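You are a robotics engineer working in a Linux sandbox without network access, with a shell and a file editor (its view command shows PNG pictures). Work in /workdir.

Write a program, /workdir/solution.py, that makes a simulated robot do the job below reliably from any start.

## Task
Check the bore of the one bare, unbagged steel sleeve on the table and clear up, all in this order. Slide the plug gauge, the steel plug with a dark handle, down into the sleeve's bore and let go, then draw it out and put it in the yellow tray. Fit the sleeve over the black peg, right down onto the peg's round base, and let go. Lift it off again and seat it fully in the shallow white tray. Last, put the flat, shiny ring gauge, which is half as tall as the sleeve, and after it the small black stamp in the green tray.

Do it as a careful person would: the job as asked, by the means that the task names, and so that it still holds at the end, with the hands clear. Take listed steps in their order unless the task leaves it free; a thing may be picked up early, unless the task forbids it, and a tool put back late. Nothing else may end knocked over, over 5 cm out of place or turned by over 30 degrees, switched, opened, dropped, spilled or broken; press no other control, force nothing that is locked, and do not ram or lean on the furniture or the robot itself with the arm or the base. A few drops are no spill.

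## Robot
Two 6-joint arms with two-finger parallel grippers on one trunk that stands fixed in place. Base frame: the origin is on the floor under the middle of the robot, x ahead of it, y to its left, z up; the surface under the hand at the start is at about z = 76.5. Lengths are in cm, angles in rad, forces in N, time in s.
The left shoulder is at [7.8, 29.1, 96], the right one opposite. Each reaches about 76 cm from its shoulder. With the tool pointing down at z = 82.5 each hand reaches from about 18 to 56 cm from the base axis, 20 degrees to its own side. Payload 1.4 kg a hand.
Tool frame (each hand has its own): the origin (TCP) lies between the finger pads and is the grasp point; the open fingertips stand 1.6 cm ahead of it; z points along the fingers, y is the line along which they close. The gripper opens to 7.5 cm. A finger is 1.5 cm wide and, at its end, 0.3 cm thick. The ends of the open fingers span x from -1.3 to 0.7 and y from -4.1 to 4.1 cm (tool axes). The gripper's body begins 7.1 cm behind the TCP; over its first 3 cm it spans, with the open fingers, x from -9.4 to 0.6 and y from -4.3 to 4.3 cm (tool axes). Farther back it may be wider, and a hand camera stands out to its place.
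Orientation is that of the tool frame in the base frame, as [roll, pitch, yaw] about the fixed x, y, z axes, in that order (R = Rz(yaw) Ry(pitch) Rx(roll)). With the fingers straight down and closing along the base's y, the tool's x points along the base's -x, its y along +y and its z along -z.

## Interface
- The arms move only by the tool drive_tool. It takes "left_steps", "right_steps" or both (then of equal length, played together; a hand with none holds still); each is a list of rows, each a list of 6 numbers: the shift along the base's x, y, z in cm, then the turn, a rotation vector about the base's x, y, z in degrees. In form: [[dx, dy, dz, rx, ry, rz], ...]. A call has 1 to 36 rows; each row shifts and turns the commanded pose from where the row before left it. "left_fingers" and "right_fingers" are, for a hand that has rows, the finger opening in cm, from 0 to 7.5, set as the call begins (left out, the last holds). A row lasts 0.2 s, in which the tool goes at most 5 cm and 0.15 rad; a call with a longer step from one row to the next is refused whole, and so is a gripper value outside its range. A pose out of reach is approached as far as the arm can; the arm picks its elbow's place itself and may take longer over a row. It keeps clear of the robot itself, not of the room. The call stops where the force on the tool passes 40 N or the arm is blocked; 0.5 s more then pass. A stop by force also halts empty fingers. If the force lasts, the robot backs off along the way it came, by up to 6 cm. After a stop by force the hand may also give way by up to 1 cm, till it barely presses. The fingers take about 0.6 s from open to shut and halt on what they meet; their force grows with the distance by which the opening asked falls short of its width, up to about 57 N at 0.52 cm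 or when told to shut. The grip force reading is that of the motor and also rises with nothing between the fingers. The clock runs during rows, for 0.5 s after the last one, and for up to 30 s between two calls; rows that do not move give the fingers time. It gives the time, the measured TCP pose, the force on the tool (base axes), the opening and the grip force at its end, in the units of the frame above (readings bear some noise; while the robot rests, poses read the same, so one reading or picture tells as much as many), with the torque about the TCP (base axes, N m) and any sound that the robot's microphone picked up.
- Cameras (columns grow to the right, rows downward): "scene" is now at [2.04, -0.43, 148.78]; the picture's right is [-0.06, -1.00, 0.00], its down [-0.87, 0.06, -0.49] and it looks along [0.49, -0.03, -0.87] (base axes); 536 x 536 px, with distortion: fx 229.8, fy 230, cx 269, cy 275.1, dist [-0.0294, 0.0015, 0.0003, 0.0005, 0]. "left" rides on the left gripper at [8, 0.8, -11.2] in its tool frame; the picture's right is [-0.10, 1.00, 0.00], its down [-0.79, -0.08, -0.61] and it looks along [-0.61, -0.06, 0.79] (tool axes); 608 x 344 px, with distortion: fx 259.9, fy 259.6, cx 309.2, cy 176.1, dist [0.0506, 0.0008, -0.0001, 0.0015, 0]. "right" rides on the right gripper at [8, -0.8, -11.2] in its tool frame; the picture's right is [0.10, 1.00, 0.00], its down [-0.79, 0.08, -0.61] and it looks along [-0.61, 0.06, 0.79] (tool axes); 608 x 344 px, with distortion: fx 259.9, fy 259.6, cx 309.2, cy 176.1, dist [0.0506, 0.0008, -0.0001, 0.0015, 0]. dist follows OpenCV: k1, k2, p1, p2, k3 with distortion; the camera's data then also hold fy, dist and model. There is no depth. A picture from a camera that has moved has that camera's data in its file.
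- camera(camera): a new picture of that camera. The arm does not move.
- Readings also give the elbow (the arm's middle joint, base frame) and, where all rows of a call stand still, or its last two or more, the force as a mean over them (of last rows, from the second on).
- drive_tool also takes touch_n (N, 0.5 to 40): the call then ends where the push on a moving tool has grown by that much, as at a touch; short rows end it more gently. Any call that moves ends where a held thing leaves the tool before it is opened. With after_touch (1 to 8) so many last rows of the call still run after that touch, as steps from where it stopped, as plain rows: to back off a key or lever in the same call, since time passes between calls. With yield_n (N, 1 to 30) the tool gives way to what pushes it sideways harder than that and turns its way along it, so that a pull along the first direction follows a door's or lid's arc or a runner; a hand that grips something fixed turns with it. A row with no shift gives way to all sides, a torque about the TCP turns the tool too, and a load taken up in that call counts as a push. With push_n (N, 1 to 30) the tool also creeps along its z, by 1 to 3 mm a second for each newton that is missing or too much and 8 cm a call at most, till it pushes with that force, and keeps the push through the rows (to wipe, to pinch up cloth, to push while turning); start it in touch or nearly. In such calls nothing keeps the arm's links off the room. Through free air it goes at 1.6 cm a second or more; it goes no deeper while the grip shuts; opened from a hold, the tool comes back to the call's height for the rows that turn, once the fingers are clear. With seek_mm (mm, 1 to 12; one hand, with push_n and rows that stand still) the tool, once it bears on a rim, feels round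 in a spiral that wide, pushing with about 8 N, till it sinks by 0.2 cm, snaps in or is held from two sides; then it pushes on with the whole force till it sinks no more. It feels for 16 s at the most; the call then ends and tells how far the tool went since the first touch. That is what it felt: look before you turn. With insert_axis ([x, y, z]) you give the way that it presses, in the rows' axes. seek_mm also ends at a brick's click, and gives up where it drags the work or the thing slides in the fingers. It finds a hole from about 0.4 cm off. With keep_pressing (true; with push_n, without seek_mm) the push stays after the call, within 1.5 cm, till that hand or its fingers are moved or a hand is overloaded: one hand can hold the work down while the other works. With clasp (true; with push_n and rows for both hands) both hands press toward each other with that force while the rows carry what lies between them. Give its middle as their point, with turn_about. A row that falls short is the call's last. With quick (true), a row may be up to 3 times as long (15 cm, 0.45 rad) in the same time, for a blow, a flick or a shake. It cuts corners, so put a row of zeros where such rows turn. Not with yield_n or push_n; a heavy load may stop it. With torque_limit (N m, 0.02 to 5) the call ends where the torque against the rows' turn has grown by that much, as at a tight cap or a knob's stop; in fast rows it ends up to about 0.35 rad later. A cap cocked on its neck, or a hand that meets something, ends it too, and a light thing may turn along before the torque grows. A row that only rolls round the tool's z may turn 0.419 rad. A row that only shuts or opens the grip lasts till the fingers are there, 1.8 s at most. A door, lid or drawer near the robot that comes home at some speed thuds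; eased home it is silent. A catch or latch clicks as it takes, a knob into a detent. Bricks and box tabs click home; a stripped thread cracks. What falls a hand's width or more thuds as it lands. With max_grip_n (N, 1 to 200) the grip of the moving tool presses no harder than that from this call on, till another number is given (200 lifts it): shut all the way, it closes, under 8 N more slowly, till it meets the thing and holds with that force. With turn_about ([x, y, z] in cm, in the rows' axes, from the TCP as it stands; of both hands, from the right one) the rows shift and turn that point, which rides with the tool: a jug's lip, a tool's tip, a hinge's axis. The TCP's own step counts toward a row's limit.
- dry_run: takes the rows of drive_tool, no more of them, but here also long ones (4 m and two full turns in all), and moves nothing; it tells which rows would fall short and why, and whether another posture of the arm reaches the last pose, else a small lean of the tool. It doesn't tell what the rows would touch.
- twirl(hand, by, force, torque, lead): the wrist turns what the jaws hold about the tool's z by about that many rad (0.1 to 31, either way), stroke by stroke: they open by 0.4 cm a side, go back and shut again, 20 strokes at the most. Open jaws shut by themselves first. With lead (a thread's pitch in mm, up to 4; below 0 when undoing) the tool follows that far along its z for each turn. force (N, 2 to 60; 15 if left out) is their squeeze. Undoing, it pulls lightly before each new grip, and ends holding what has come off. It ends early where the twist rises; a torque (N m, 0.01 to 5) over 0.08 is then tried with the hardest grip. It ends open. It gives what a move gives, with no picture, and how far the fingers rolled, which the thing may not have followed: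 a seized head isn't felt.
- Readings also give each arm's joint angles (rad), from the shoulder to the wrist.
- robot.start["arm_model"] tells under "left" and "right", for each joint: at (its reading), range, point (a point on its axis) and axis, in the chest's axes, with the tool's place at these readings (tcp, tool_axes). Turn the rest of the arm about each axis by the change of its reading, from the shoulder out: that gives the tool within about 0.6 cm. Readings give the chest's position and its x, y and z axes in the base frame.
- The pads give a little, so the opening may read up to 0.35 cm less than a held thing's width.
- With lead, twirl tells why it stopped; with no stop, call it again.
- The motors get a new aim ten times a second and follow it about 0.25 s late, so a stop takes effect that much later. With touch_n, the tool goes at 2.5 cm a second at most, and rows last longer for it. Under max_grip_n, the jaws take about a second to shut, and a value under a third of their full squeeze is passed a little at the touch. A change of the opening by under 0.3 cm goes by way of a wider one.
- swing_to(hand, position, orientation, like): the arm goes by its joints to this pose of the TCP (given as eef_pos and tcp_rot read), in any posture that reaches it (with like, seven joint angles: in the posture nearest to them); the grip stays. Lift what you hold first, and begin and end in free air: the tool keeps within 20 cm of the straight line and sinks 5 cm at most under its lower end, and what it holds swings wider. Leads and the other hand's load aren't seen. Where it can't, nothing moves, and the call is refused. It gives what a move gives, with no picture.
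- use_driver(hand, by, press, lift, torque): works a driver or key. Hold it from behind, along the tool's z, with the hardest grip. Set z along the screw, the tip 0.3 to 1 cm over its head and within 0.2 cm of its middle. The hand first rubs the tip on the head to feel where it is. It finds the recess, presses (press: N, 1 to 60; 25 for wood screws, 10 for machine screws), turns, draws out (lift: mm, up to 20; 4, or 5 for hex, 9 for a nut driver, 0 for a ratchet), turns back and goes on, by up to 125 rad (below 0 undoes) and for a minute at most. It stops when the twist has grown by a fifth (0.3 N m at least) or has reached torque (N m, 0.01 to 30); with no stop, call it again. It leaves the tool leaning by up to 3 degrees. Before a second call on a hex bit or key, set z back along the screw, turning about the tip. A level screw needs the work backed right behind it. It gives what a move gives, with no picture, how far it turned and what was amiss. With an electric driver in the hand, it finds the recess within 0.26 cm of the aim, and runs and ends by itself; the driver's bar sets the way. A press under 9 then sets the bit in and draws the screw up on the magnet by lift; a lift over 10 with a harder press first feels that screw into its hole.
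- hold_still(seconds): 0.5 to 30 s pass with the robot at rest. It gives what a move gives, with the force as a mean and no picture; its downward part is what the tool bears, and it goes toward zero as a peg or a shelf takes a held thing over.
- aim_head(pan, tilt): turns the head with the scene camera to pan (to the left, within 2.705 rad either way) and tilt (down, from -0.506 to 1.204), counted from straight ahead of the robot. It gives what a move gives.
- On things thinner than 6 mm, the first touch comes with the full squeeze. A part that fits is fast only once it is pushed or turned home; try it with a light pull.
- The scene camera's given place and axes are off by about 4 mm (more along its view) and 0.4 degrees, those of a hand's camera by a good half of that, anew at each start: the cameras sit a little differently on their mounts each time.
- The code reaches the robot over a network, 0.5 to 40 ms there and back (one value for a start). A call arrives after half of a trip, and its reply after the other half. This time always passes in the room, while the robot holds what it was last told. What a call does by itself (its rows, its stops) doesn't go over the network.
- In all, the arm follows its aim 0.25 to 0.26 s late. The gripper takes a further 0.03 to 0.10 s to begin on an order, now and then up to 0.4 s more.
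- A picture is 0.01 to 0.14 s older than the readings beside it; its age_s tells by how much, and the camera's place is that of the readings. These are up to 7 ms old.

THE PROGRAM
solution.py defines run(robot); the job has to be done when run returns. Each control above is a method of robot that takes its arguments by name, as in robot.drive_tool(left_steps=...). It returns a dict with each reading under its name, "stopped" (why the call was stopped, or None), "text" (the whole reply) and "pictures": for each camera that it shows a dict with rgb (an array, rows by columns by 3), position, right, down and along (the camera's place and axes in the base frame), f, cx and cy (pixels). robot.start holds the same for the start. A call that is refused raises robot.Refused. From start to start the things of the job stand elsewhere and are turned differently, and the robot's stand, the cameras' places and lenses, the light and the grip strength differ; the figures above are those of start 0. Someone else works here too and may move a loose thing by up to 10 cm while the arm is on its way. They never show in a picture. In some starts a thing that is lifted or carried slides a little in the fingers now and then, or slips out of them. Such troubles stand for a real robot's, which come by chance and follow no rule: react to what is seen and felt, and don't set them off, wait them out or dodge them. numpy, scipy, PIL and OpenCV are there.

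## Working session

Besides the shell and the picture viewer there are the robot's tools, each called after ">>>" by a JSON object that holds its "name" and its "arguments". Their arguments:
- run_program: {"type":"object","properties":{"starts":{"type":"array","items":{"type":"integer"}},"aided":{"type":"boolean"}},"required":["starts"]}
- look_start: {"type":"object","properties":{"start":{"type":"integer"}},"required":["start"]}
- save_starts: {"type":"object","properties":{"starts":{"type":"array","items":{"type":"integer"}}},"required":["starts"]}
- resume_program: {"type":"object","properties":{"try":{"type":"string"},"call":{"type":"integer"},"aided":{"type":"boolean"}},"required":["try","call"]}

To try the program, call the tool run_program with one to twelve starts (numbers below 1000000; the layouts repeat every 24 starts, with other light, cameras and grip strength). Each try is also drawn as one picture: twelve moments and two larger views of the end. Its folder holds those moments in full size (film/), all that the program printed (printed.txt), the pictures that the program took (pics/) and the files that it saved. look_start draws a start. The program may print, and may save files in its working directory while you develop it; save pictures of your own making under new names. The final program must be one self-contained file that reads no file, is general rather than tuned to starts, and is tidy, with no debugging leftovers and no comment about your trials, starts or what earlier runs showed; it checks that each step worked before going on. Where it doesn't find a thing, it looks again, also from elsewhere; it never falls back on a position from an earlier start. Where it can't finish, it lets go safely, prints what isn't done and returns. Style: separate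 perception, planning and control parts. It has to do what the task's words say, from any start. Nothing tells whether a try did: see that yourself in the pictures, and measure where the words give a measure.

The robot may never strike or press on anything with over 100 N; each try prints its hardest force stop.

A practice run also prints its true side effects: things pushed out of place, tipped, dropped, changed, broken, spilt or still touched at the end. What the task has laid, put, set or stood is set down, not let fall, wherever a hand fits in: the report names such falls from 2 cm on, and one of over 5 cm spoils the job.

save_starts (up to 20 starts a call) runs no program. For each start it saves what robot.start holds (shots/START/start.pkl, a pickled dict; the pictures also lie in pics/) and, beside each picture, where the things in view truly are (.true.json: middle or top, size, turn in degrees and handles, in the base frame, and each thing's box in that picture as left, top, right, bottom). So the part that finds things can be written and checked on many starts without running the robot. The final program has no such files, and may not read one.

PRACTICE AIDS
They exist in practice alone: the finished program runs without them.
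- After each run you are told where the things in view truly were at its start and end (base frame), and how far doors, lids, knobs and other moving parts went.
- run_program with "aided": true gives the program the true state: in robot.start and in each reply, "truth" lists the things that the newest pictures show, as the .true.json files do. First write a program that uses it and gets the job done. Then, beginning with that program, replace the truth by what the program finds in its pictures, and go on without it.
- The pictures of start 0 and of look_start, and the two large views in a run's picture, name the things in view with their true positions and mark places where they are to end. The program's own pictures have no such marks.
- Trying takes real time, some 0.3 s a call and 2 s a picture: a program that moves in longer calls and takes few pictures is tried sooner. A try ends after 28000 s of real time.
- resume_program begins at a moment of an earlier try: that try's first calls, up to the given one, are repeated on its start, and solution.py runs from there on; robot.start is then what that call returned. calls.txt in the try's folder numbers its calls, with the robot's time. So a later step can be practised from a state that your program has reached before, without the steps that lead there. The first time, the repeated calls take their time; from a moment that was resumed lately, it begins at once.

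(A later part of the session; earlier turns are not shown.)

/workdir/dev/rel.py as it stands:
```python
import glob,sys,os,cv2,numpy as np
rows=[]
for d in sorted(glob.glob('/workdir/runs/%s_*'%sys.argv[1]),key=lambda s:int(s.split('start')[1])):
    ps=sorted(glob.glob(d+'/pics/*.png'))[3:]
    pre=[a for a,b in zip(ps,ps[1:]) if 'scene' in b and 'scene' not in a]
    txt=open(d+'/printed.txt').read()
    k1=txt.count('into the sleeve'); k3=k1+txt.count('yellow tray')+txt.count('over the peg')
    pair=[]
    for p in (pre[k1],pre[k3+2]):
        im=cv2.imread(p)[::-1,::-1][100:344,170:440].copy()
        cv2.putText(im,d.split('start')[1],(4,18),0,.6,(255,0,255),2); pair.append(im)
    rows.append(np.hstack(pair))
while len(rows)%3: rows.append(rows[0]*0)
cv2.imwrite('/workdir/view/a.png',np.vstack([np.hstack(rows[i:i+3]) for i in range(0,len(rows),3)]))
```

View /workdir/view/a.png

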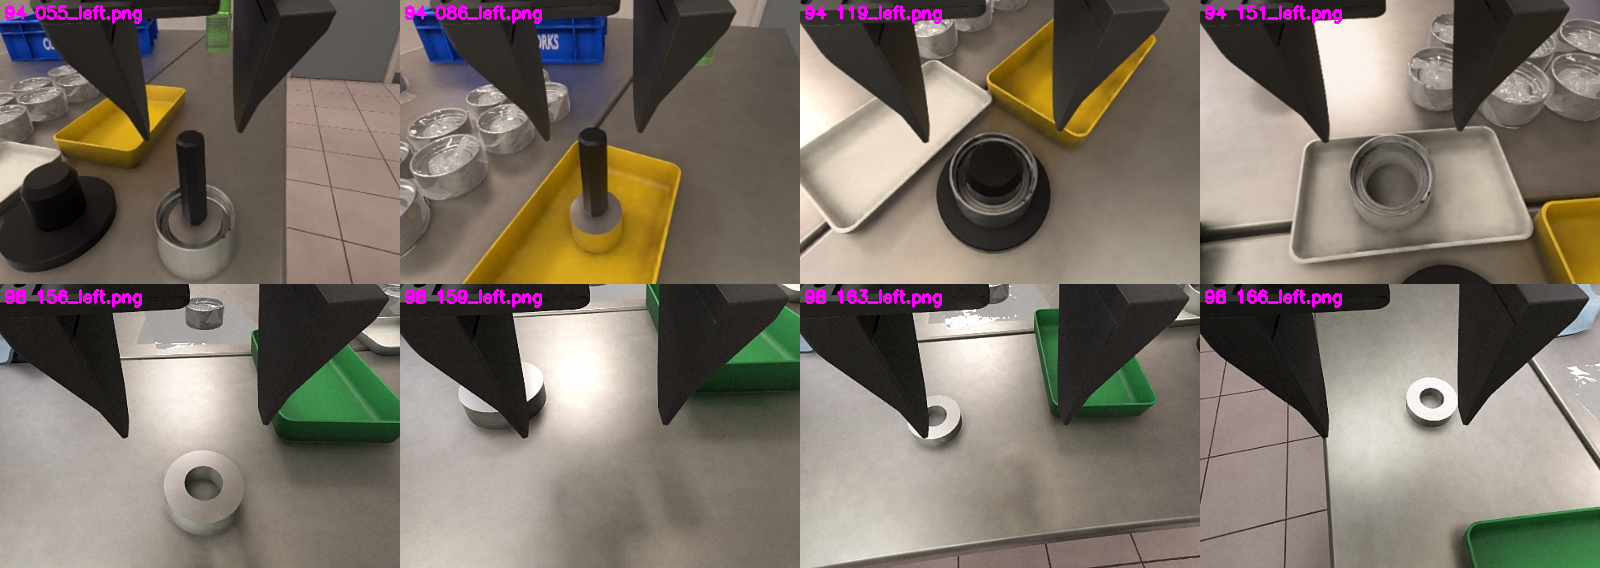

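>>> {"name": "run_program", "arguments": {"starts": [104,105,106,107,108,109,110,111,112,113,114,115]}}

```text
start 104: the program ran to its end; ended at 314 s after 191 calls; force stops 0; side effects: none; picture: runs/023_start104/film.png
truly, at the start (base frame, cm): plug gauge middle [48.1, 4.7, 82.0], turned 153.0 degrees; sleeve's bore top [37.7, 14.5, 76.5], turned -145.0 degrees; yellow sample tray top [58.7, 16.3, 76.7], turned 135.0 degrees; bare steel sleeve middle [37.7, 14.5, 78.2], turned -145.0 degrees; base of the gauge peg top [45.3, 26.9, 77.6], turned 135.0 degrees; white to-measure tray top [52.0, 35.7, 76.8], turned 135.0 degrees; 30 mm ring gauge middle [3.3, 53.8, 77.4], turned 175.0 degrees; green bore-ok tray top [27.0, 49.6, 76.7], turned -43.0 degrees; pre-inked inspection stamp middle [25.0, 35.2, 79.9], turned -131.0 degrees; black bore gauge peg middle [45.3, 26.9, 79.4], turned 135.0 degrees; green bore-ok tray middle [27.0, 49.6, 78.2], turned -43.0 degrees; white to-measure tray middle [52.0, 35.7, 77.5], turned 135.0 degrees; yellow sample tray middle [58.7, 16.3, 78.2], turned 135.0 degrees; bagged steel sleeve middle [35.7, 65.4, 78.5], turned 175.0 degrees
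truly, at the end (base frame, cm): plug gauge middle [59.8, 15.4, 82.4], turned 173.0 degrees; sleeve's bore top [51.2, 36.8, 76.9], turned -71.0 degrees; yellow sample tray top [58.7, 16.3, 76.7], turned 135.0 degrees; bare steel sleeve middle [51.2, 36.8, 78.6], turned -71.0 degrees; base of the gauge peg top [45.2, 26.9, 77.6], turned 134.0 degrees; white to-measure tray top [52.0, 35.7, 76.8], turned 135.0 degrees; 30 mm ring gauge middle [29.4, 47.4, 77.8], turned 102.0 degrees; green bore-ok tray top [27.0, 49.6, 76.7], turned -43.0 degrees; pre-inked inspection stamp middle [23.6, 52.7, 80.3], turned -132.0 degrees; green bore-ok tray middle [27.0, 49.6, 78.2], turned -43.0 degrees; bagged steel sleeve middle [35.7, 65.4, 78.5], turned 175.0 degrees; milky bag middle [34.5, 66.8, 76.7]; milky bag middle [35.4, 66.3, 76.6]; light blue rag middle [15.0, 80.4, 77.4], its own corners [[20.2, 82.3, 76.8], [13.6, 91.8, 76.8], [3.6, 80.1, 76.8], [14.1, 68.2, 76.9]], 79% lying open

start 105: the program ran to its end; ended at 318 s after 190 calls; force stops 0; side effects: none; picture: runs/023_start105/film.png
truly, at the start (base frame, cm): plug gauge middle [40.2, -20.8, 82.0], turned 78.0 degrees; sleeve's bore top [38.8, -8.3, 76.5], turned -141.0 degrees; yellow sample tray top [58.0, -25.0, 76.7], turned 90.0 degrees; bare steel sleeve middle [38.8, -8.3, 78.2], turned -141.0 degrees; base of the gauge peg top [56.0, -8.0, 77.6], turned 90.0 degrees; white to-measure tray top [67.0, -6.5, 76.8], turned 90.0 degrees; 30 mm ring gauge middle [47.3, 33.4, 77.4], turned 96.0 degrees; green bore-ok tray top [59.1, 20.7, 76.7], turned 88.0 degrees; pre-inked inspection stamp middle [43.9, 9.5, 79.9], turned 134.0 degrees; lid middle [55.0, -72.0, 101.3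], turned 90.0 degrees; green water bottle middle [55.0, -72.0, 89.1], turned 90.0 degrees; green bore-ok tray middle [59.1, 20.7, 78.2], turned 88.0 degrees; black bore gauge peg middle [56.0, -8.0, 79.4], turned 90.0 degrees
truly, at the end (base frame, cm): plug gauge middle [58.0, -29.5, 82.4], turned 55.0 degrees; sleeve's bore top [67.2, -10.5, 76.9], turned -123.0 degrees; yellow sample tray top [58.0, -25.0, 76.7], turned 90.0 degrees; bare steel sleeve middle [67.2, -10.5, 78.6], turned -123.0 degrees; base of the gauge peg top [56.0, -8.0, 77.6], turned 90.0 degrees; white to-measure tray top [67.0, -6.5, 76.8], turned 90.0 degrees; 30 mm ring gauge middle [59.2, 24.0, 77.8], turned 94.0 degrees; green bore-ok tray top [59.1, 20.7, 76.7], turned 88.0 degrees; pre-inked inspection stamp middle [58.6, 16.4, 80.3], turned 170.0 degrees; lid middle [55.0, -72.0, 101.3], turned 90.0 degrees

start 106: the program ran to its end; ended at 316 s after 184 calls; force stops 0; side effects: none; picture: runs/023_start106/film.png
truly, at the start (base frame, cm): plug gauge middle [42.2, -31.6, 82.0], turned -108.0 degrees; sleeve's bore top [40.2, -0.6, 76.5], turned 1.0 degrees; yellow sample tray top [53.0, -25.0, 76.7], turned 90.0 degrees; bare steel sleeve middle [40.2, -0.6, 78.2], turned 1.0 degrees; base of the gauge peg top [51.0, -8.0, 77.6], turned 90.0 degrees; white to-measure tray top [62.0, -6.5, 76.8], turned 90.0 degrees; 30 mm ring gauge middle [35.8, 28.3, 77.4], turned 121.0 degrees; green bore-ok tray top [51.0, 30.5, 76.7], turned 107.0 degrees; pre-inked inspection stamp middle [48.6, 5.4, 79.9], turned 73.0 degrees; green bore-ok tray middle [51.0, 30.5, 78.2], turned 107.0 degrees; black bore gauge peg middle [51.0, -8.0, 79.4], turned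 90.0 degrees; yellow sample tray middle [53.0, -25.0, 78.2], turned 90.0 degrees
truly, at the end (base frame, cm): plug gauge middle [53.5, -29.6, 82.4], turned -111.0 degrees; sleeve's bore top [61.9, -10.7, 76.9], turned 21.0 degrees; yellow sample tray top [53.0, -25.0, 76.7], turned 90.0 degrees; bare steel sleeve middle [61.9, -10.7, 78.6], turned 21.0 degrees; base of the gauge peg top [51.0, -8.0, 77.6], turned 90.0 degrees; white to-measure tray top [62.0, -6.5, 76.8], turned 90.0 degrees; 30 mm ring gauge middle [50.3, 33.6, 77.8], turned 122.0 degrees; green bore-ok tray top [51.0, 30.5, 76.7], turned 107.0 degrees; pre-inked inspection stamp middle [52.3, 26.2, 80.3], turned -163.0 degrees; green water bottle middle [50.0, -72.0, 89.1], turned 90.0 degrees

start 107: the program ran to its end; ended at 311 s after 189 calls; force stops 0; side effects: none; picture: runs/023_start107/film.png
truly, at the start (base frame, cm): plug gauge middle [46.8, -24.7, 82.0], turned -78.0 degrees; sleeve's bore top [43.5, -1.4, 76.5], turned -83.0 degrees; yellow sample tray top [58.0, -25.0, 76.7], turned 90.0 degrees; bare steel sleeve middle [43.5, -1.4, 78.2], turned -83.0 degrees; base of the gauge peg top [56.0, -8.0, 77.6], turned 90.0 degrees; white to-measure tray top [67.0, -6.5, 76.8], turned 90.0 degrees; 30 mm ring gauge middle [44.7, 31.0, 77.4], turned -110.0 degrees; green bore-ok tray top [59.0, 22.0, 76.7], turned 90.0 degrees; pre-inked inspection stamp middle [51.9, 4.1, 79.9], turned 53.0 degrees; lid middle [55.0, -72.0, 101.3], turned 90.0 degrees; green water bottle middle [55.0, -72.0, 89.1], turned 90.0 degrees; black bore gauge peg middle [56.0, -8.0, 79.4], turned 90.0 degrees; green bore-ok tray middle [59.0, 22.0, 78.2], turned 90.0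 degrees
truly, at the end (base frame, cm): plug gauge middle [58.0, -29.3, 82.4], turned -85.0 degrees; sleeve's bore top [67.2, -10.6, 76.9], turned -75.0 degrees; yellow sample tray top [58.0, -25.0, 76.7], turned 90.0 degrees; bare steel sleeve middle [67.2, -10.6, 78.6], turned -75.0 degrees; base of the gauge peg top [56.0, -8.0, 77.6], turned 90.0 degrees; white to-measure tray top [67.0, -6.5, 76.8], turned 90.0 degrees; 30 mm ring gauge middle [59.0, 18.6, 77.8], turned -117.0 degrees; green bore-ok tray top [59.0, 21.7, 76.7], turned 90.0 degrees; pre-inked inspection stamp middle [58.8, 26.7, 80.3], turned 38.0 degrees; lid middle [55.0, -72.0, 101.3], turned 90.0 degrees

start 108: the program ran to its end; ended at 402 s after 252 calls; force stops 0; side effects: none; picture: runs/023_start108/film.png
truly, at the start (base frame, cm): plug gauge middle [44.3, -22.5, 82.0], turned 50.0 degrees; sleeve's bore top [33.4, -6.8, 76.5], turned -114.0 degrees; yellow sample tray top [40.6, -38.1, 76.7], turned -173.0 degrees; bare steel sleeve middle [33.4, -6.8, 78.2], turned -114.0 degrees; base of the gauge peg top [46.0, -13.0, 77.6], turned 90.0 degrees; white to-measure tray top [57.0, -11.5, 76.8], turned 90.0 degrees; 30 mm ring gauge middle [31.2, 31.5, 77.4], turned 17.0 degrees; green bore-ok tray top [49.7, 16.7, 76.7], turned -86.0 degrees; pre-inked inspection stamp middle [32.9, 12.6, 79.9], turned -158.0 degrees; yellow sample tray middle [40.6, -38.1, 78.2], turned -173.0 degrees; green bore-ok tray middle [49.7, 16.7, 78.2], turned -86.0 degrees; green water bottle middle [45.0, -77.0, 89.1], turned 90.0 degrees; black bore gauge peg middle [46.0, -13.0, 79.4], turned 90.0 degrees
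truly, at the end (base frame, cm): plug gauge middle [45.2, -37.5, 82.4], turned 20.0 degrees; sleeve's bore top [57.3, -12.9, 76.9], turned -121.0 degrees; yellow sample tray top [40.6, -38.1, 76.7], turned -173.0 degrees; bare steel sleeve middle [57.3, -12.9, 78.6], turned -121.0 degrees; base of the gauge peg top [46.0, -13.0, 77.6], turned 90.0 degrees; white to-measure tray top [57.0, -11.5, 76.8], turned 90.0 degrees; 30 mm ring gauge middle [49.6, 19.9, 77.8], turned 6.0 degrees; green bore-ok tray top [49.7, 16.7, 76.7], turned -86.0 degrees; pre-inked inspection stamp middle [49.7, 12.3, 80.3], turned -176.0 degrees; yellow sample tray middle [40.6, -38.1, 78.2], turned -173.0 degrees; lid middle [45.0, -77.0, 101.3], turned 90.0 degrees; green water bottle middle [45.0, -77.0, 89.1], turned 90.0 degrees
Trying to put the plug gauge in the yellow tray: the plug has slid in the fingers.
Trying to fit the sleeve over the peg: the sleeve has slid in the fingers.

start 109: the program ran to its end; ended at 335 s after 185 calls; force stops 0; side effects: none; picture: runs/023_start109/film.png
truly, at the start (base frame, cm): plug gauge middle [39.9, -17.3, 82.0], turned 176.0 degrees; sleeve's bore top [30.4, -12.0, 76.5], turned -29.0 degrees; yellow sample tray top [40.8, -32.2, 76.7], turned -174.0 degrees; bare steel sleeve middle [30.4, -12.0, 78.2], turned -29.0 degrees; base of the gauge peg top [46.0, -8.0, 77.6], turned 90.0 degrees; white to-measure tray top [57.0, -6.5, 76.8], turned 90.0 degrees; 30 mm ring gauge middle [30.2, 29.4, 77.4], turned -12.0 degrees; green bore-ok tray top [48.8, 17.9, 76.7], turned -80.0 degrees; pre-inked inspection stamp middle [27.0, 16.2, 79.9], turned 71.0 degrees; lid middle [45.0, -72.0, 101.3], turned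 90.0 degrees; yellow sample tray middle [40.8, -32.2, 78.2], turned -174.0 degrees; green water bottle middle [45.0, -72.0, 89.1], turned 90.0 degrees; green bore-ok tray middle [48.8, 17.9, 78.2], turned -80.0 degrees; black bore gauge peg middle [46.0, -8.0, 79.4], turned 90.0 degrees
truly, at the end (base frame, cm): plug gauge middle [36.4, -32.5, 82.4], turned 145.0 degrees; sleeve's bore top [57.6, -8.7, 76.9], turned -45.0 degrees; yellow sample tray top [40.8, -32.2, 76.7], turned -174.0 degrees; bare steel sleeve middle [57.6, -8.7, 78.6], turned -45.0 degrees; base of the gauge peg top [45.7, -8.1, 77.6], turned 94.0 degrees; white to-measure tray top [57.0, -6.5, 76.8], turned 90.0 degrees; 30 mm ring gauge middle [48.3, 20.9, 77.8], turned 20.0 degrees; green bore-ok tray top [48.8, 17.9, 76.7], turned -80.0 degrees; pre-inked inspection stamp middle [49.6, 13.3, 80.3], turned -170.0 degrees; lid middle [45.0, -72.0, 101.3], turned 90.0 degrees; green water bottle middle [45.0, -72.0, 89.1], turned 90.0 degrees; yellow sample tray middle [40.8, -32.2, 78.2], turned -174.0 degrees

start 110: the program ran to its end; ended at 326 s after 188 calls; force stops 0; side effects: none; picture: runs/023_start110/film.png
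truly, at the start (base frame, cm): plug gauge middle [27.4, -16.6, 82.0], turned -19.0 degrees; sleeve's bore top [35.6, -5.9, 76.5], turned -177.0 degrees; yellow sample tray top [43.8, -28.9, 76.7], turned -108.0 degrees; bare steel sleeve middle [35.6, -5.9, 78.2], turned -177.0 degrees; base of the gauge peg top [46.0, -8.0, 77.6], turned 90.0 degrees; white to-measure tray top [57.0, -6.5, 76.8], turned 90.0 degrees; 30 mm ring gauge middle [36.0, 20.8, 77.4], turned 153.0 degrees; pre-inked inspection stamp middle [28.3, 11.3, 79.9], turned 111.0 degrees; yellow sample tray middle [43.8, -28.9, 78.2], turned -108.0 degrees; black bore gauge peg middle [46.0, -8.0, 79.4], turned 90.0 degrees; bagged steel sleeve middle [65.3, -34.5, 78.3], turned 34.0 degrees; bagged steel sleeve middle [66.3, -26.5, 78.3], turned 112.0 degrees; bagged steel sleeve middle [64.0, -42.5, 78.3], turned 53.0 degrees; bagged steel sleeve middle [66.3, -18.9, 78.3], turned -172.0 degrees; white to-measure tray middle [57.0, -6.5, 77.5], turned 90.0 degrees; bagged steel sleeve middle [72.5, -30.5, 78.3], turned -129.0 degrees
truly, at the end (base frame, cm): plug gauge middle [43.3, -30.3, 82.4], turned -51.0 degrees; sleeve's bore top [57.5, -9.0, 76.9], turned 147.0 degrees; yellow sample tray top [43.8, -28.9, 76.7], turned -108.0 degrees; bare steel sleeve middle [57.5, -9.0, 78.6], turned 147.0 degrees; base of the gauge peg top [46.2, -8.1, 77.6], turned 92.0 degrees; white to-measure tray top [57.0, -6.5, 76.8], turned 90.0 degrees; 30 mm ring gauge middle [49.7, 22.3, 77.8], turned 153.0 degrees; green bore-ok tray top [48.9, 19.2, 76.7], turned -97.0 degrees; pre-inked inspection stamp middle [48.3, 14.8, 80.3], turned -96.0 degrees; lid middle [45.0, -72.0, 101.3], turned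 90.0 degrees; green water bottle middle [45.0, -72.0, 89.1], turned 90.0 degrees; yellow sample tray middle [43.8, -28.9, 78.2], turned -108.0 degrees

start 111: the program ran to its end; ended at 314 s after 187 calls; force stops 0; side effects: none; picture: runs/023_start111/film.png
truly, at the start (base frame, cm): plug gauge middle [43.3, -24.9, 82.0], turned 64.0 degrees; sleeve's bore top [42.9, 4.3, 76.5], turned -33.0 degrees; yellow sample tray top [54.9, -22.7, 76.7], turned 99.0 degrees; bare steel sleeve middle [42.9, 4.3, 78.2], turned -33.0 degrees; base of the gauge peg top [56.0, -3.0, 77.6], turned 90.0 degrees; white to-measure tray top [67.0, -1.5, 76.8], turned 90.0 degrees; 30 mm ring gauge middle [46.5, 33.5, 77.4], turned -175.0 degrees; green bore-ok tray top [60.1, 19.5, 76.7], turned 95.0 degrees; pre-inked inspection stamp middle [37.9, 25.7, 79.9], turned 97.0 degrees; yellow sample tray middle [54.9, -22.7, 78.2], turned 99.0 degrees; black bore gauge peg middle [56.0, -3.0, 79.4], turned 90.0 degrees; bagged steel sleeve middle [74.0, -37.5, 78.3], turned 53.0 degrees; bagged steel sleeve middle [75.3, -29.5, 78.3], turned 34.0 degrees; bagged steel sleeve middle [76.3, -21.5, 78.3], turned 112.0 degrees; green water bottle middle [55.0, -67.0, 89.1], turned 90.0 degrees; green bore-ok tray middle [60.1, 19.5, 78.2], turned 95.0 degrees
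truly, at the end (base frame, cm): plug gauge middle [55.4, -25.7, 82.4], turned 65.0 degrees; sleeve's bore top [67.5, -5.3, 76.9], turned -63.0 degrees; yellow sample tray top [54.9, -22.7, 76.7], turned 99.0 degrees; bare steel sleeve middle [67.5, -5.3, 78.6], turned -63.0 degrees; base of the gauge peg top [56.0, -3.0, 77.6], turned 90.0 degrees; white to-measure tray top [67.0, -1.5, 76.8], turned 90.0 degrees; 30 mm ring gauge middle [59.8, 22.6, 77.8], turned -162.0 degrees; green bore-ok tray top [60.1, 19.5, 76.7], turned 95.0 degrees; pre-inked inspection stamp middle [60.4, 15.0, 80.3], turned 177.0 degrees; lid middle [55.0, -67.0, 101.3], turned 90.0 degrees; green water bottle middle [55.0, -67.0, 89.1], turned 90.0 degrees

start 112: the program ran to its end; ended at 330 s after 209 calls; force stops 0; side effects: none; picture: runs/023_start112/film.png
truly, at the start (base frame, cm): plug gauge middle [32.9, -18.7, 82.0], turned -59.0 degrees; sleeve's bore top [33.4, -1.1, 76.5], turned -95.0 degrees; yellow sample tray top [53.0, -30.6, 76.7], turned 98.0 degrees; bare steel sleeve middle [33.4, -1.1, 78.2], turned -95.0 degrees; base of the gauge peg top [51.0, -8.0, 77.6], turned 90.0 degrees; white to-measure tray top [62.0, -6.5, 76.8], turned 90.0 degrees; 30 mm ring gauge middle [46.0, 38.1, 77.4], turned 179.0 degrees; green bore-ok tray top [50.4, 22.8, 76.7], turned 90.0 degrees; pre-inked inspection stamp middle [45.9, 3.8, 79.9], turned -42.0 degrees; yellow sample tray middle [53.0, -30.6, 78.2], turned 98.0 degrees; black bore gauge peg middle [51.0, -8.0, 79.4], turned 90.0 degrees; bagged steel sleeve middle [70.3, -34.5, 78.3], turned 34.0 degrees; bagged steel sleeve middle [71.3, -26.5, 78.3], turned 112.0 degrees; bagged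 steel sleeve middle [69.0, -42.5, 78.3], turned 53.0 degrees; green bore-ok tray middle [50.4, 22.8, 78.2], turned 90.0 degrees; white to-measure tray middle [62.0, -6.5, 77.5], turned 90.0 degrees
truly, at the end (base frame, cm): plug gauge middle [53.2, -30.6, 82.4], turned -81.0 degrees; sleeve's bore top [62.1, -9.3, 76.9], turned -117.0 degrees; yellow sample tray top [53.0, -30.6, 76.7], turned 98.0 degrees; bare steel sleeve middle [62.1, -9.3, 78.6], turned -117.0 degrees; base of the gauge peg top [50.9, -8.0, 77.6], turned 91.0 degrees; white to-measure tray top [62.0, -6.5, 76.8], turned 90.0 degrees; 30 mm ring gauge middle [50.6, 25.9, 77.8], turned 130.0 degrees; green bore-ok tray top [50.4, 22.8, 76.7], turned 90.0 degrees; pre-inked inspection stamp middle [50.1, 18.4, 80.3], turned 0.0 degrees; lid middle [50.0, -72.0, 101.3], turned 90.0 degrees; green water bottle middle [50.0, -72.0, 89.1], turned 90.0 degrees

start 113: the program ran to its end; ended at 328 s after 196 calls; force stops 0; side effects: none; picture: runs/023_start113/film.png
truly, at the start (base frame, cm): plug gauge middle [39.0, -11.5, 82.0], turned -110.0 degrees; sleeve's bore top [45.2, 4.5, 76.5], turned -179.0 degrees; yellow sample tray top [49.4, -28.7, 76.7], turned -85.0 degrees; bare steel sleeve middle [45.2, 4.5, 78.2], turned -179.0 degrees; base of the gauge peg top [51.0, -8.0, 77.6], turned 90.0 degrees; white to-measure tray top [62.0, -6.5, 76.8], turned 90.0 degrees; 30 mm ring gauge middle [43.3, 38.0, 77.4], turned 1.0 degrees; green bore-ok tray top [52.5, 22.8, 76.7], turned 106.0 degrees; pre-inked inspection stamp middle [38.9, 20.4, 79.9], turned -147.0 degrees; yellow sample tray middle [49.4, -28.7, 78.2], turned -85.0 degrees; black bore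 gauge peg middle [51.0, -8.0, 79.4], turned 90.0 degrees; bagged steel sleeve middle [70.3, -34.5, 78.3], turned 34.0 degrees; bagged steel sleeve middle [69.0, -42.5, 78.3], turned 53.0 degrees; bagged steel sleeve middle [71.3, -26.5, 78.3], turned 112.0 degrees; white to-measure tray middle [62.0, -6.5, 77.5], turned 90.0 degrees; bagged steel sleeve middle [71.3, -18.9, 78.3], turned -172.0 degrees
truly, at the end (base frame, cm): plug gauge middle [49.5, -30.1, 82.4], turned -140.0 degrees; sleeve's bore top [62.2, -7.6, 76.9], turned 179.0 degrees; yellow sample tray top [49.4, -28.7, 76.7], turned -85.0 degrees; bare steel sleeve middle [62.2, -7.6, 78.6], turned 179.0 degrees; base of the gauge peg top [51.0, -8.0, 77.6], turned 90.0 degrees; white to-measure tray top [62.0, -6.5, 76.8], turned 90.0 degrees; 30 mm ring gauge middle [51.6, 26.0, 77.8], turned -20.0 degrees; green bore-ok tray top [52.5, 22.8, 76.7], turned 106.0 degrees; pre-inked inspection stamp middle [53.7, 18.4, 80.3], turned -171.0 degrees; lid middle [50.0, -72.0, 101.3], turned 90.0 degrees; green water bottle middle [50.0, -72.0, 89.1], turned 90.0 degrees

start 114: the program ran to its end; ended at 366 s after 214 calls; force stops 0; side effects: none; picture: runs/023_start114/film.png
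truly, at the start (base frame, cm): plug gauge middle [49.0, -22.9, 82.0], turned -38.0 degrees; sleeve's bore top [35.8, -13.4, 76.5], turned 75.0 degrees; yellow sample tray top [44.6, -35.3, 76.7], turned -168.0 degrees; bare steel sleeve middle [35.8, -13.4, 78.2], turned 75.0 degrees; base of the gauge peg top [51.0, -8.0, 77.6], turned 90.0 degrees; white to-measure tray top [62.0, -6.5, 76.8], turned 90.0 degrees; 30 mm ring gauge middle [34.8, 29.6, 77.4], turned -43.0 degrees; pre-inked inspection stamp middle [32.9, 8.1, 79.9], turned 160.0 degrees; yellow sample tray middle [44.6, -35.3, 78.2], turned -168.0 degrees; lid middle [50.0, -72.0, 101.3], turned 90.0 degrees; green water bottle middle [50.0, -72.0, 89.1], turned 90.0 degrees; black bore gauge peg middle [51.0, -8.0, 79.4], turned 90.0 degrees; green bore-ok tray middle [54.0, 22.0, 78.2], turned 90.0 degrees
truly, at the end (base frame, cm): plug gauge middle [41.6, -35.9, 82.4], turned -57.0 degrees; sleeve's bore top [62.2, -9.2, 76.9], turned 75.0 degrees; yellow sample tray top [44.6, -35.3, 76.7], turned -168.0 degrees; bare steel sleeve middle [62.2, -9.2, 78.6], turned 75.0 degrees; base of the gauge peg top [50.9, -8.0, 77.6], turned 90.0 degrees; white to-measure tray top [62.0, -6.5, 76.8], turned 90.0 degrees; 30 mm ring gauge middle [54.1, 25.3, 77.8], turned -41.0 degrees; green bore-ok tray top [54.0, 22.0, 76.7], turned 90.0 degrees; pre-inked inspection stamp middle [53.9, 17.5, 80.3], turned 180.0 degrees; yellow sample tray middle [44.6, -35.3, 78.2], turned -168.0 degrees; green water bottle middle [50.0, -72.0, 89.1], turned 90.0 degrees
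Trying to put the ring gauge in the green tray: the ring has been moved.
Trying to put the ring gauge in the green tray: the ring has slipped out of the fingers.

start 115: the program ran to its end; ended at 326 s after 194 calls; force stops 0; side effects: none; picture: runs/023_start115/film.png
truly, at the start (base frame, cm): plug gauge middle [36.8, -15.1, 82.0], turned -167.0 degrees; sleeve's bore top [33.5, -6.3, 76.5], turned -163.0 degrees; yellow sample tray top [46.4, -34.1, 76.7], turned -18.0 degrees; bare steel sleeve middle [33.5, -6.3, 78.2], turned -163.0 degrees; base of the gauge peg top [51.0, -8.0, 77.6], turned 90.0 degrees; white to-measure tray top [62.0, -6.5, 76.8], turned 90.0 degrees; 30 mm ring gauge middle [38.6, 12.6, 77.4], turned -42.0 degrees; pre-inked inspection stamp middle [45.7, 3.8, 79.9], turned 144.0 degrees; lid middle [50.0, -72.0, 101.3], turned 90.0 degrees; yellow sample tray middle [46.4, -34.1, 78.2], turned -18.0 degrees; green water bottle middle [50.0, -72.0, 89.1], turned 90.0 degrees; green bore-ok tray middle [52.3, 22.6, 78.2], turned 83.0 degrees; black bore gauge peg middle [51.0, -8.0, 79.4], turned 90.0 degrees
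truly, at the end (base frame, cm): plug gauge middle [42.1, -32.7, 82.4], turned 167.0 degrees; sleeve's bore top [61.8, -9.3, 76.9], turned -171.0 degrees; yellow sample tray top [46.4, -34.1, 76.7], turned -18.0 degrees; bare steel sleeve middle [61.8, -9.3, 78.6], turned -171.0 degrees; base of the gauge peg top [50.9, -8.0, 77.6], turned 90.0 degrees; white to-measure tray top [62.0, -6.5, 76.8], turned 90.0 degrees; 30 mm ring gauge middle [53.2, 25.7, 77.8], turned 10.0 degrees; green bore-ok tray top [52.3, 22.6, 76.7], turned 83.0 degrees; pre-inked inspection stamp middle [51.6, 18.2, 80.3], turned 173.0 degrees; lid middle [50.0, -72.0, 101.3], turned 90.0 degrees; green water bottle middle [50.0, -72.0, 89.1], turned 90.0 degrees; yellow sample tray middle [46.4, -34.1, 78.2], turned -18.0 degrees
```

```bash
cd /workdir; python dev/rel.py 023; cat runs/022_*/printed.txt runs/023_*/printed.txt | sed 's/.*: //' | sort | uniq -c; cmp solution.py runs/022_start92/solution.py && cmp solution.py runs/023_start115/solution.py && echo same
```

```text
      2 the plug has slid in the fingers.
      4 the ring has been moved.
      1 the ring has slid in the fingers.
      2 the ring has slipped out of the fingers.
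      1 the sleeve has slid in the fingers.
      1 the sleeve has slipped out of the fingers.
same
```

View /workdir/view/a.png

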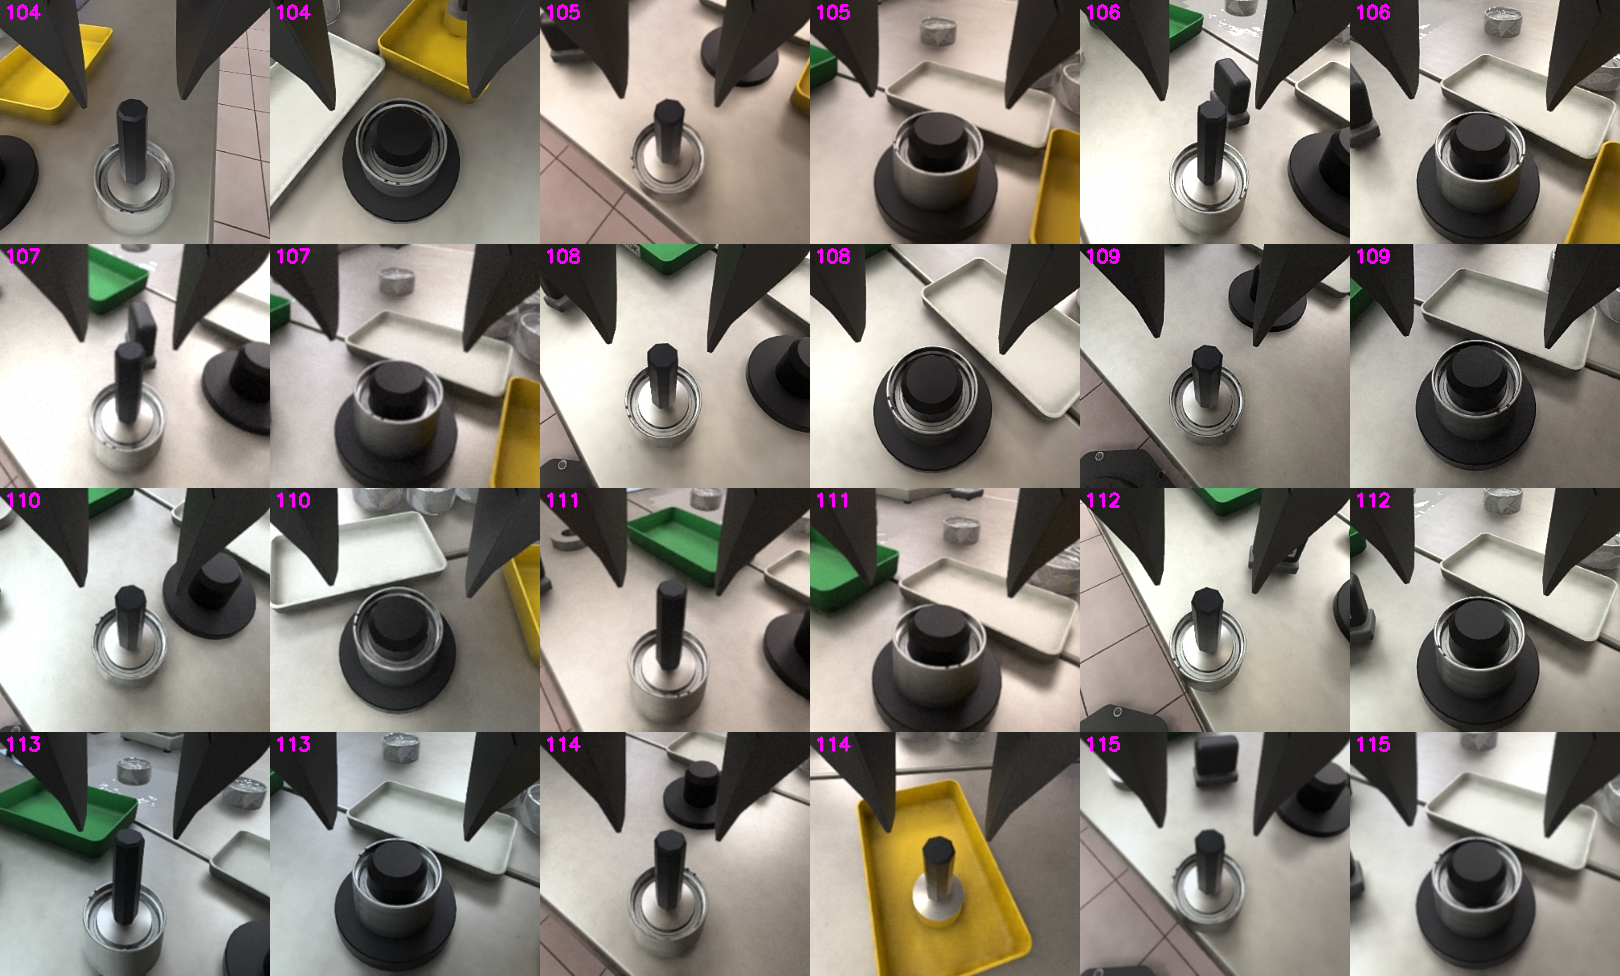

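```bash
cd /workdir; cat > dev/rel3.py <<'EOF'
import glob,cv2,sys,numpy as np
def tile(p):
    im=cv2.imread(p)[::-1,::-1][80:344,144:464].copy(); cv2.putText(im,p.split('/')[-1],(4,18),0,.55,(255,0,255),2); return im
ps=sorted(glob.glob('runs/%s/pics/*.png'%sys.argv[1]))[3:]
print(' '.join(p.split('/')[-1][:5] for p in ps))
t=[tile(a) for a,b in zip(ps,ps[1:]) if 'scene' in b and 'scene' not in a]
while len(t)%5: t.append(t[0]*0)
cv2.imwrite('view/a.png',np.vstack([np.hstack(t[i:i+5]) for i in range(0,len(t),5)]))
EOF
python dev/rel3.py 023_start114
```

```text
006_s 007_s 008_s 009_s 012_r 018_r 020_r 025_r 028_r 033_r 035_r 040_r 047_r 048_s 050_r 053_r 055_r 061_r 064_r 065_s 067_r 070_r 073_r 079_r 080_s 083_r 088_r 090_r 095_r 099_r 102_r 106_r 109_r 115_r 116_s 118_r 123_r 126_r 136_r 141_r 143_r 145_r 148_r 154_r 155_s 158_l 162_l 166_l 167_s 169_l 172_l 174_l 183_l 186_l 187_s 189_l 192_l 194_l 199_l 201_l 203_l 205_l 209_l 214_l 215_s 217_l 220_l 222_l 227_l 229_l 231_l 233_l 237_l 242_l 244_s
```

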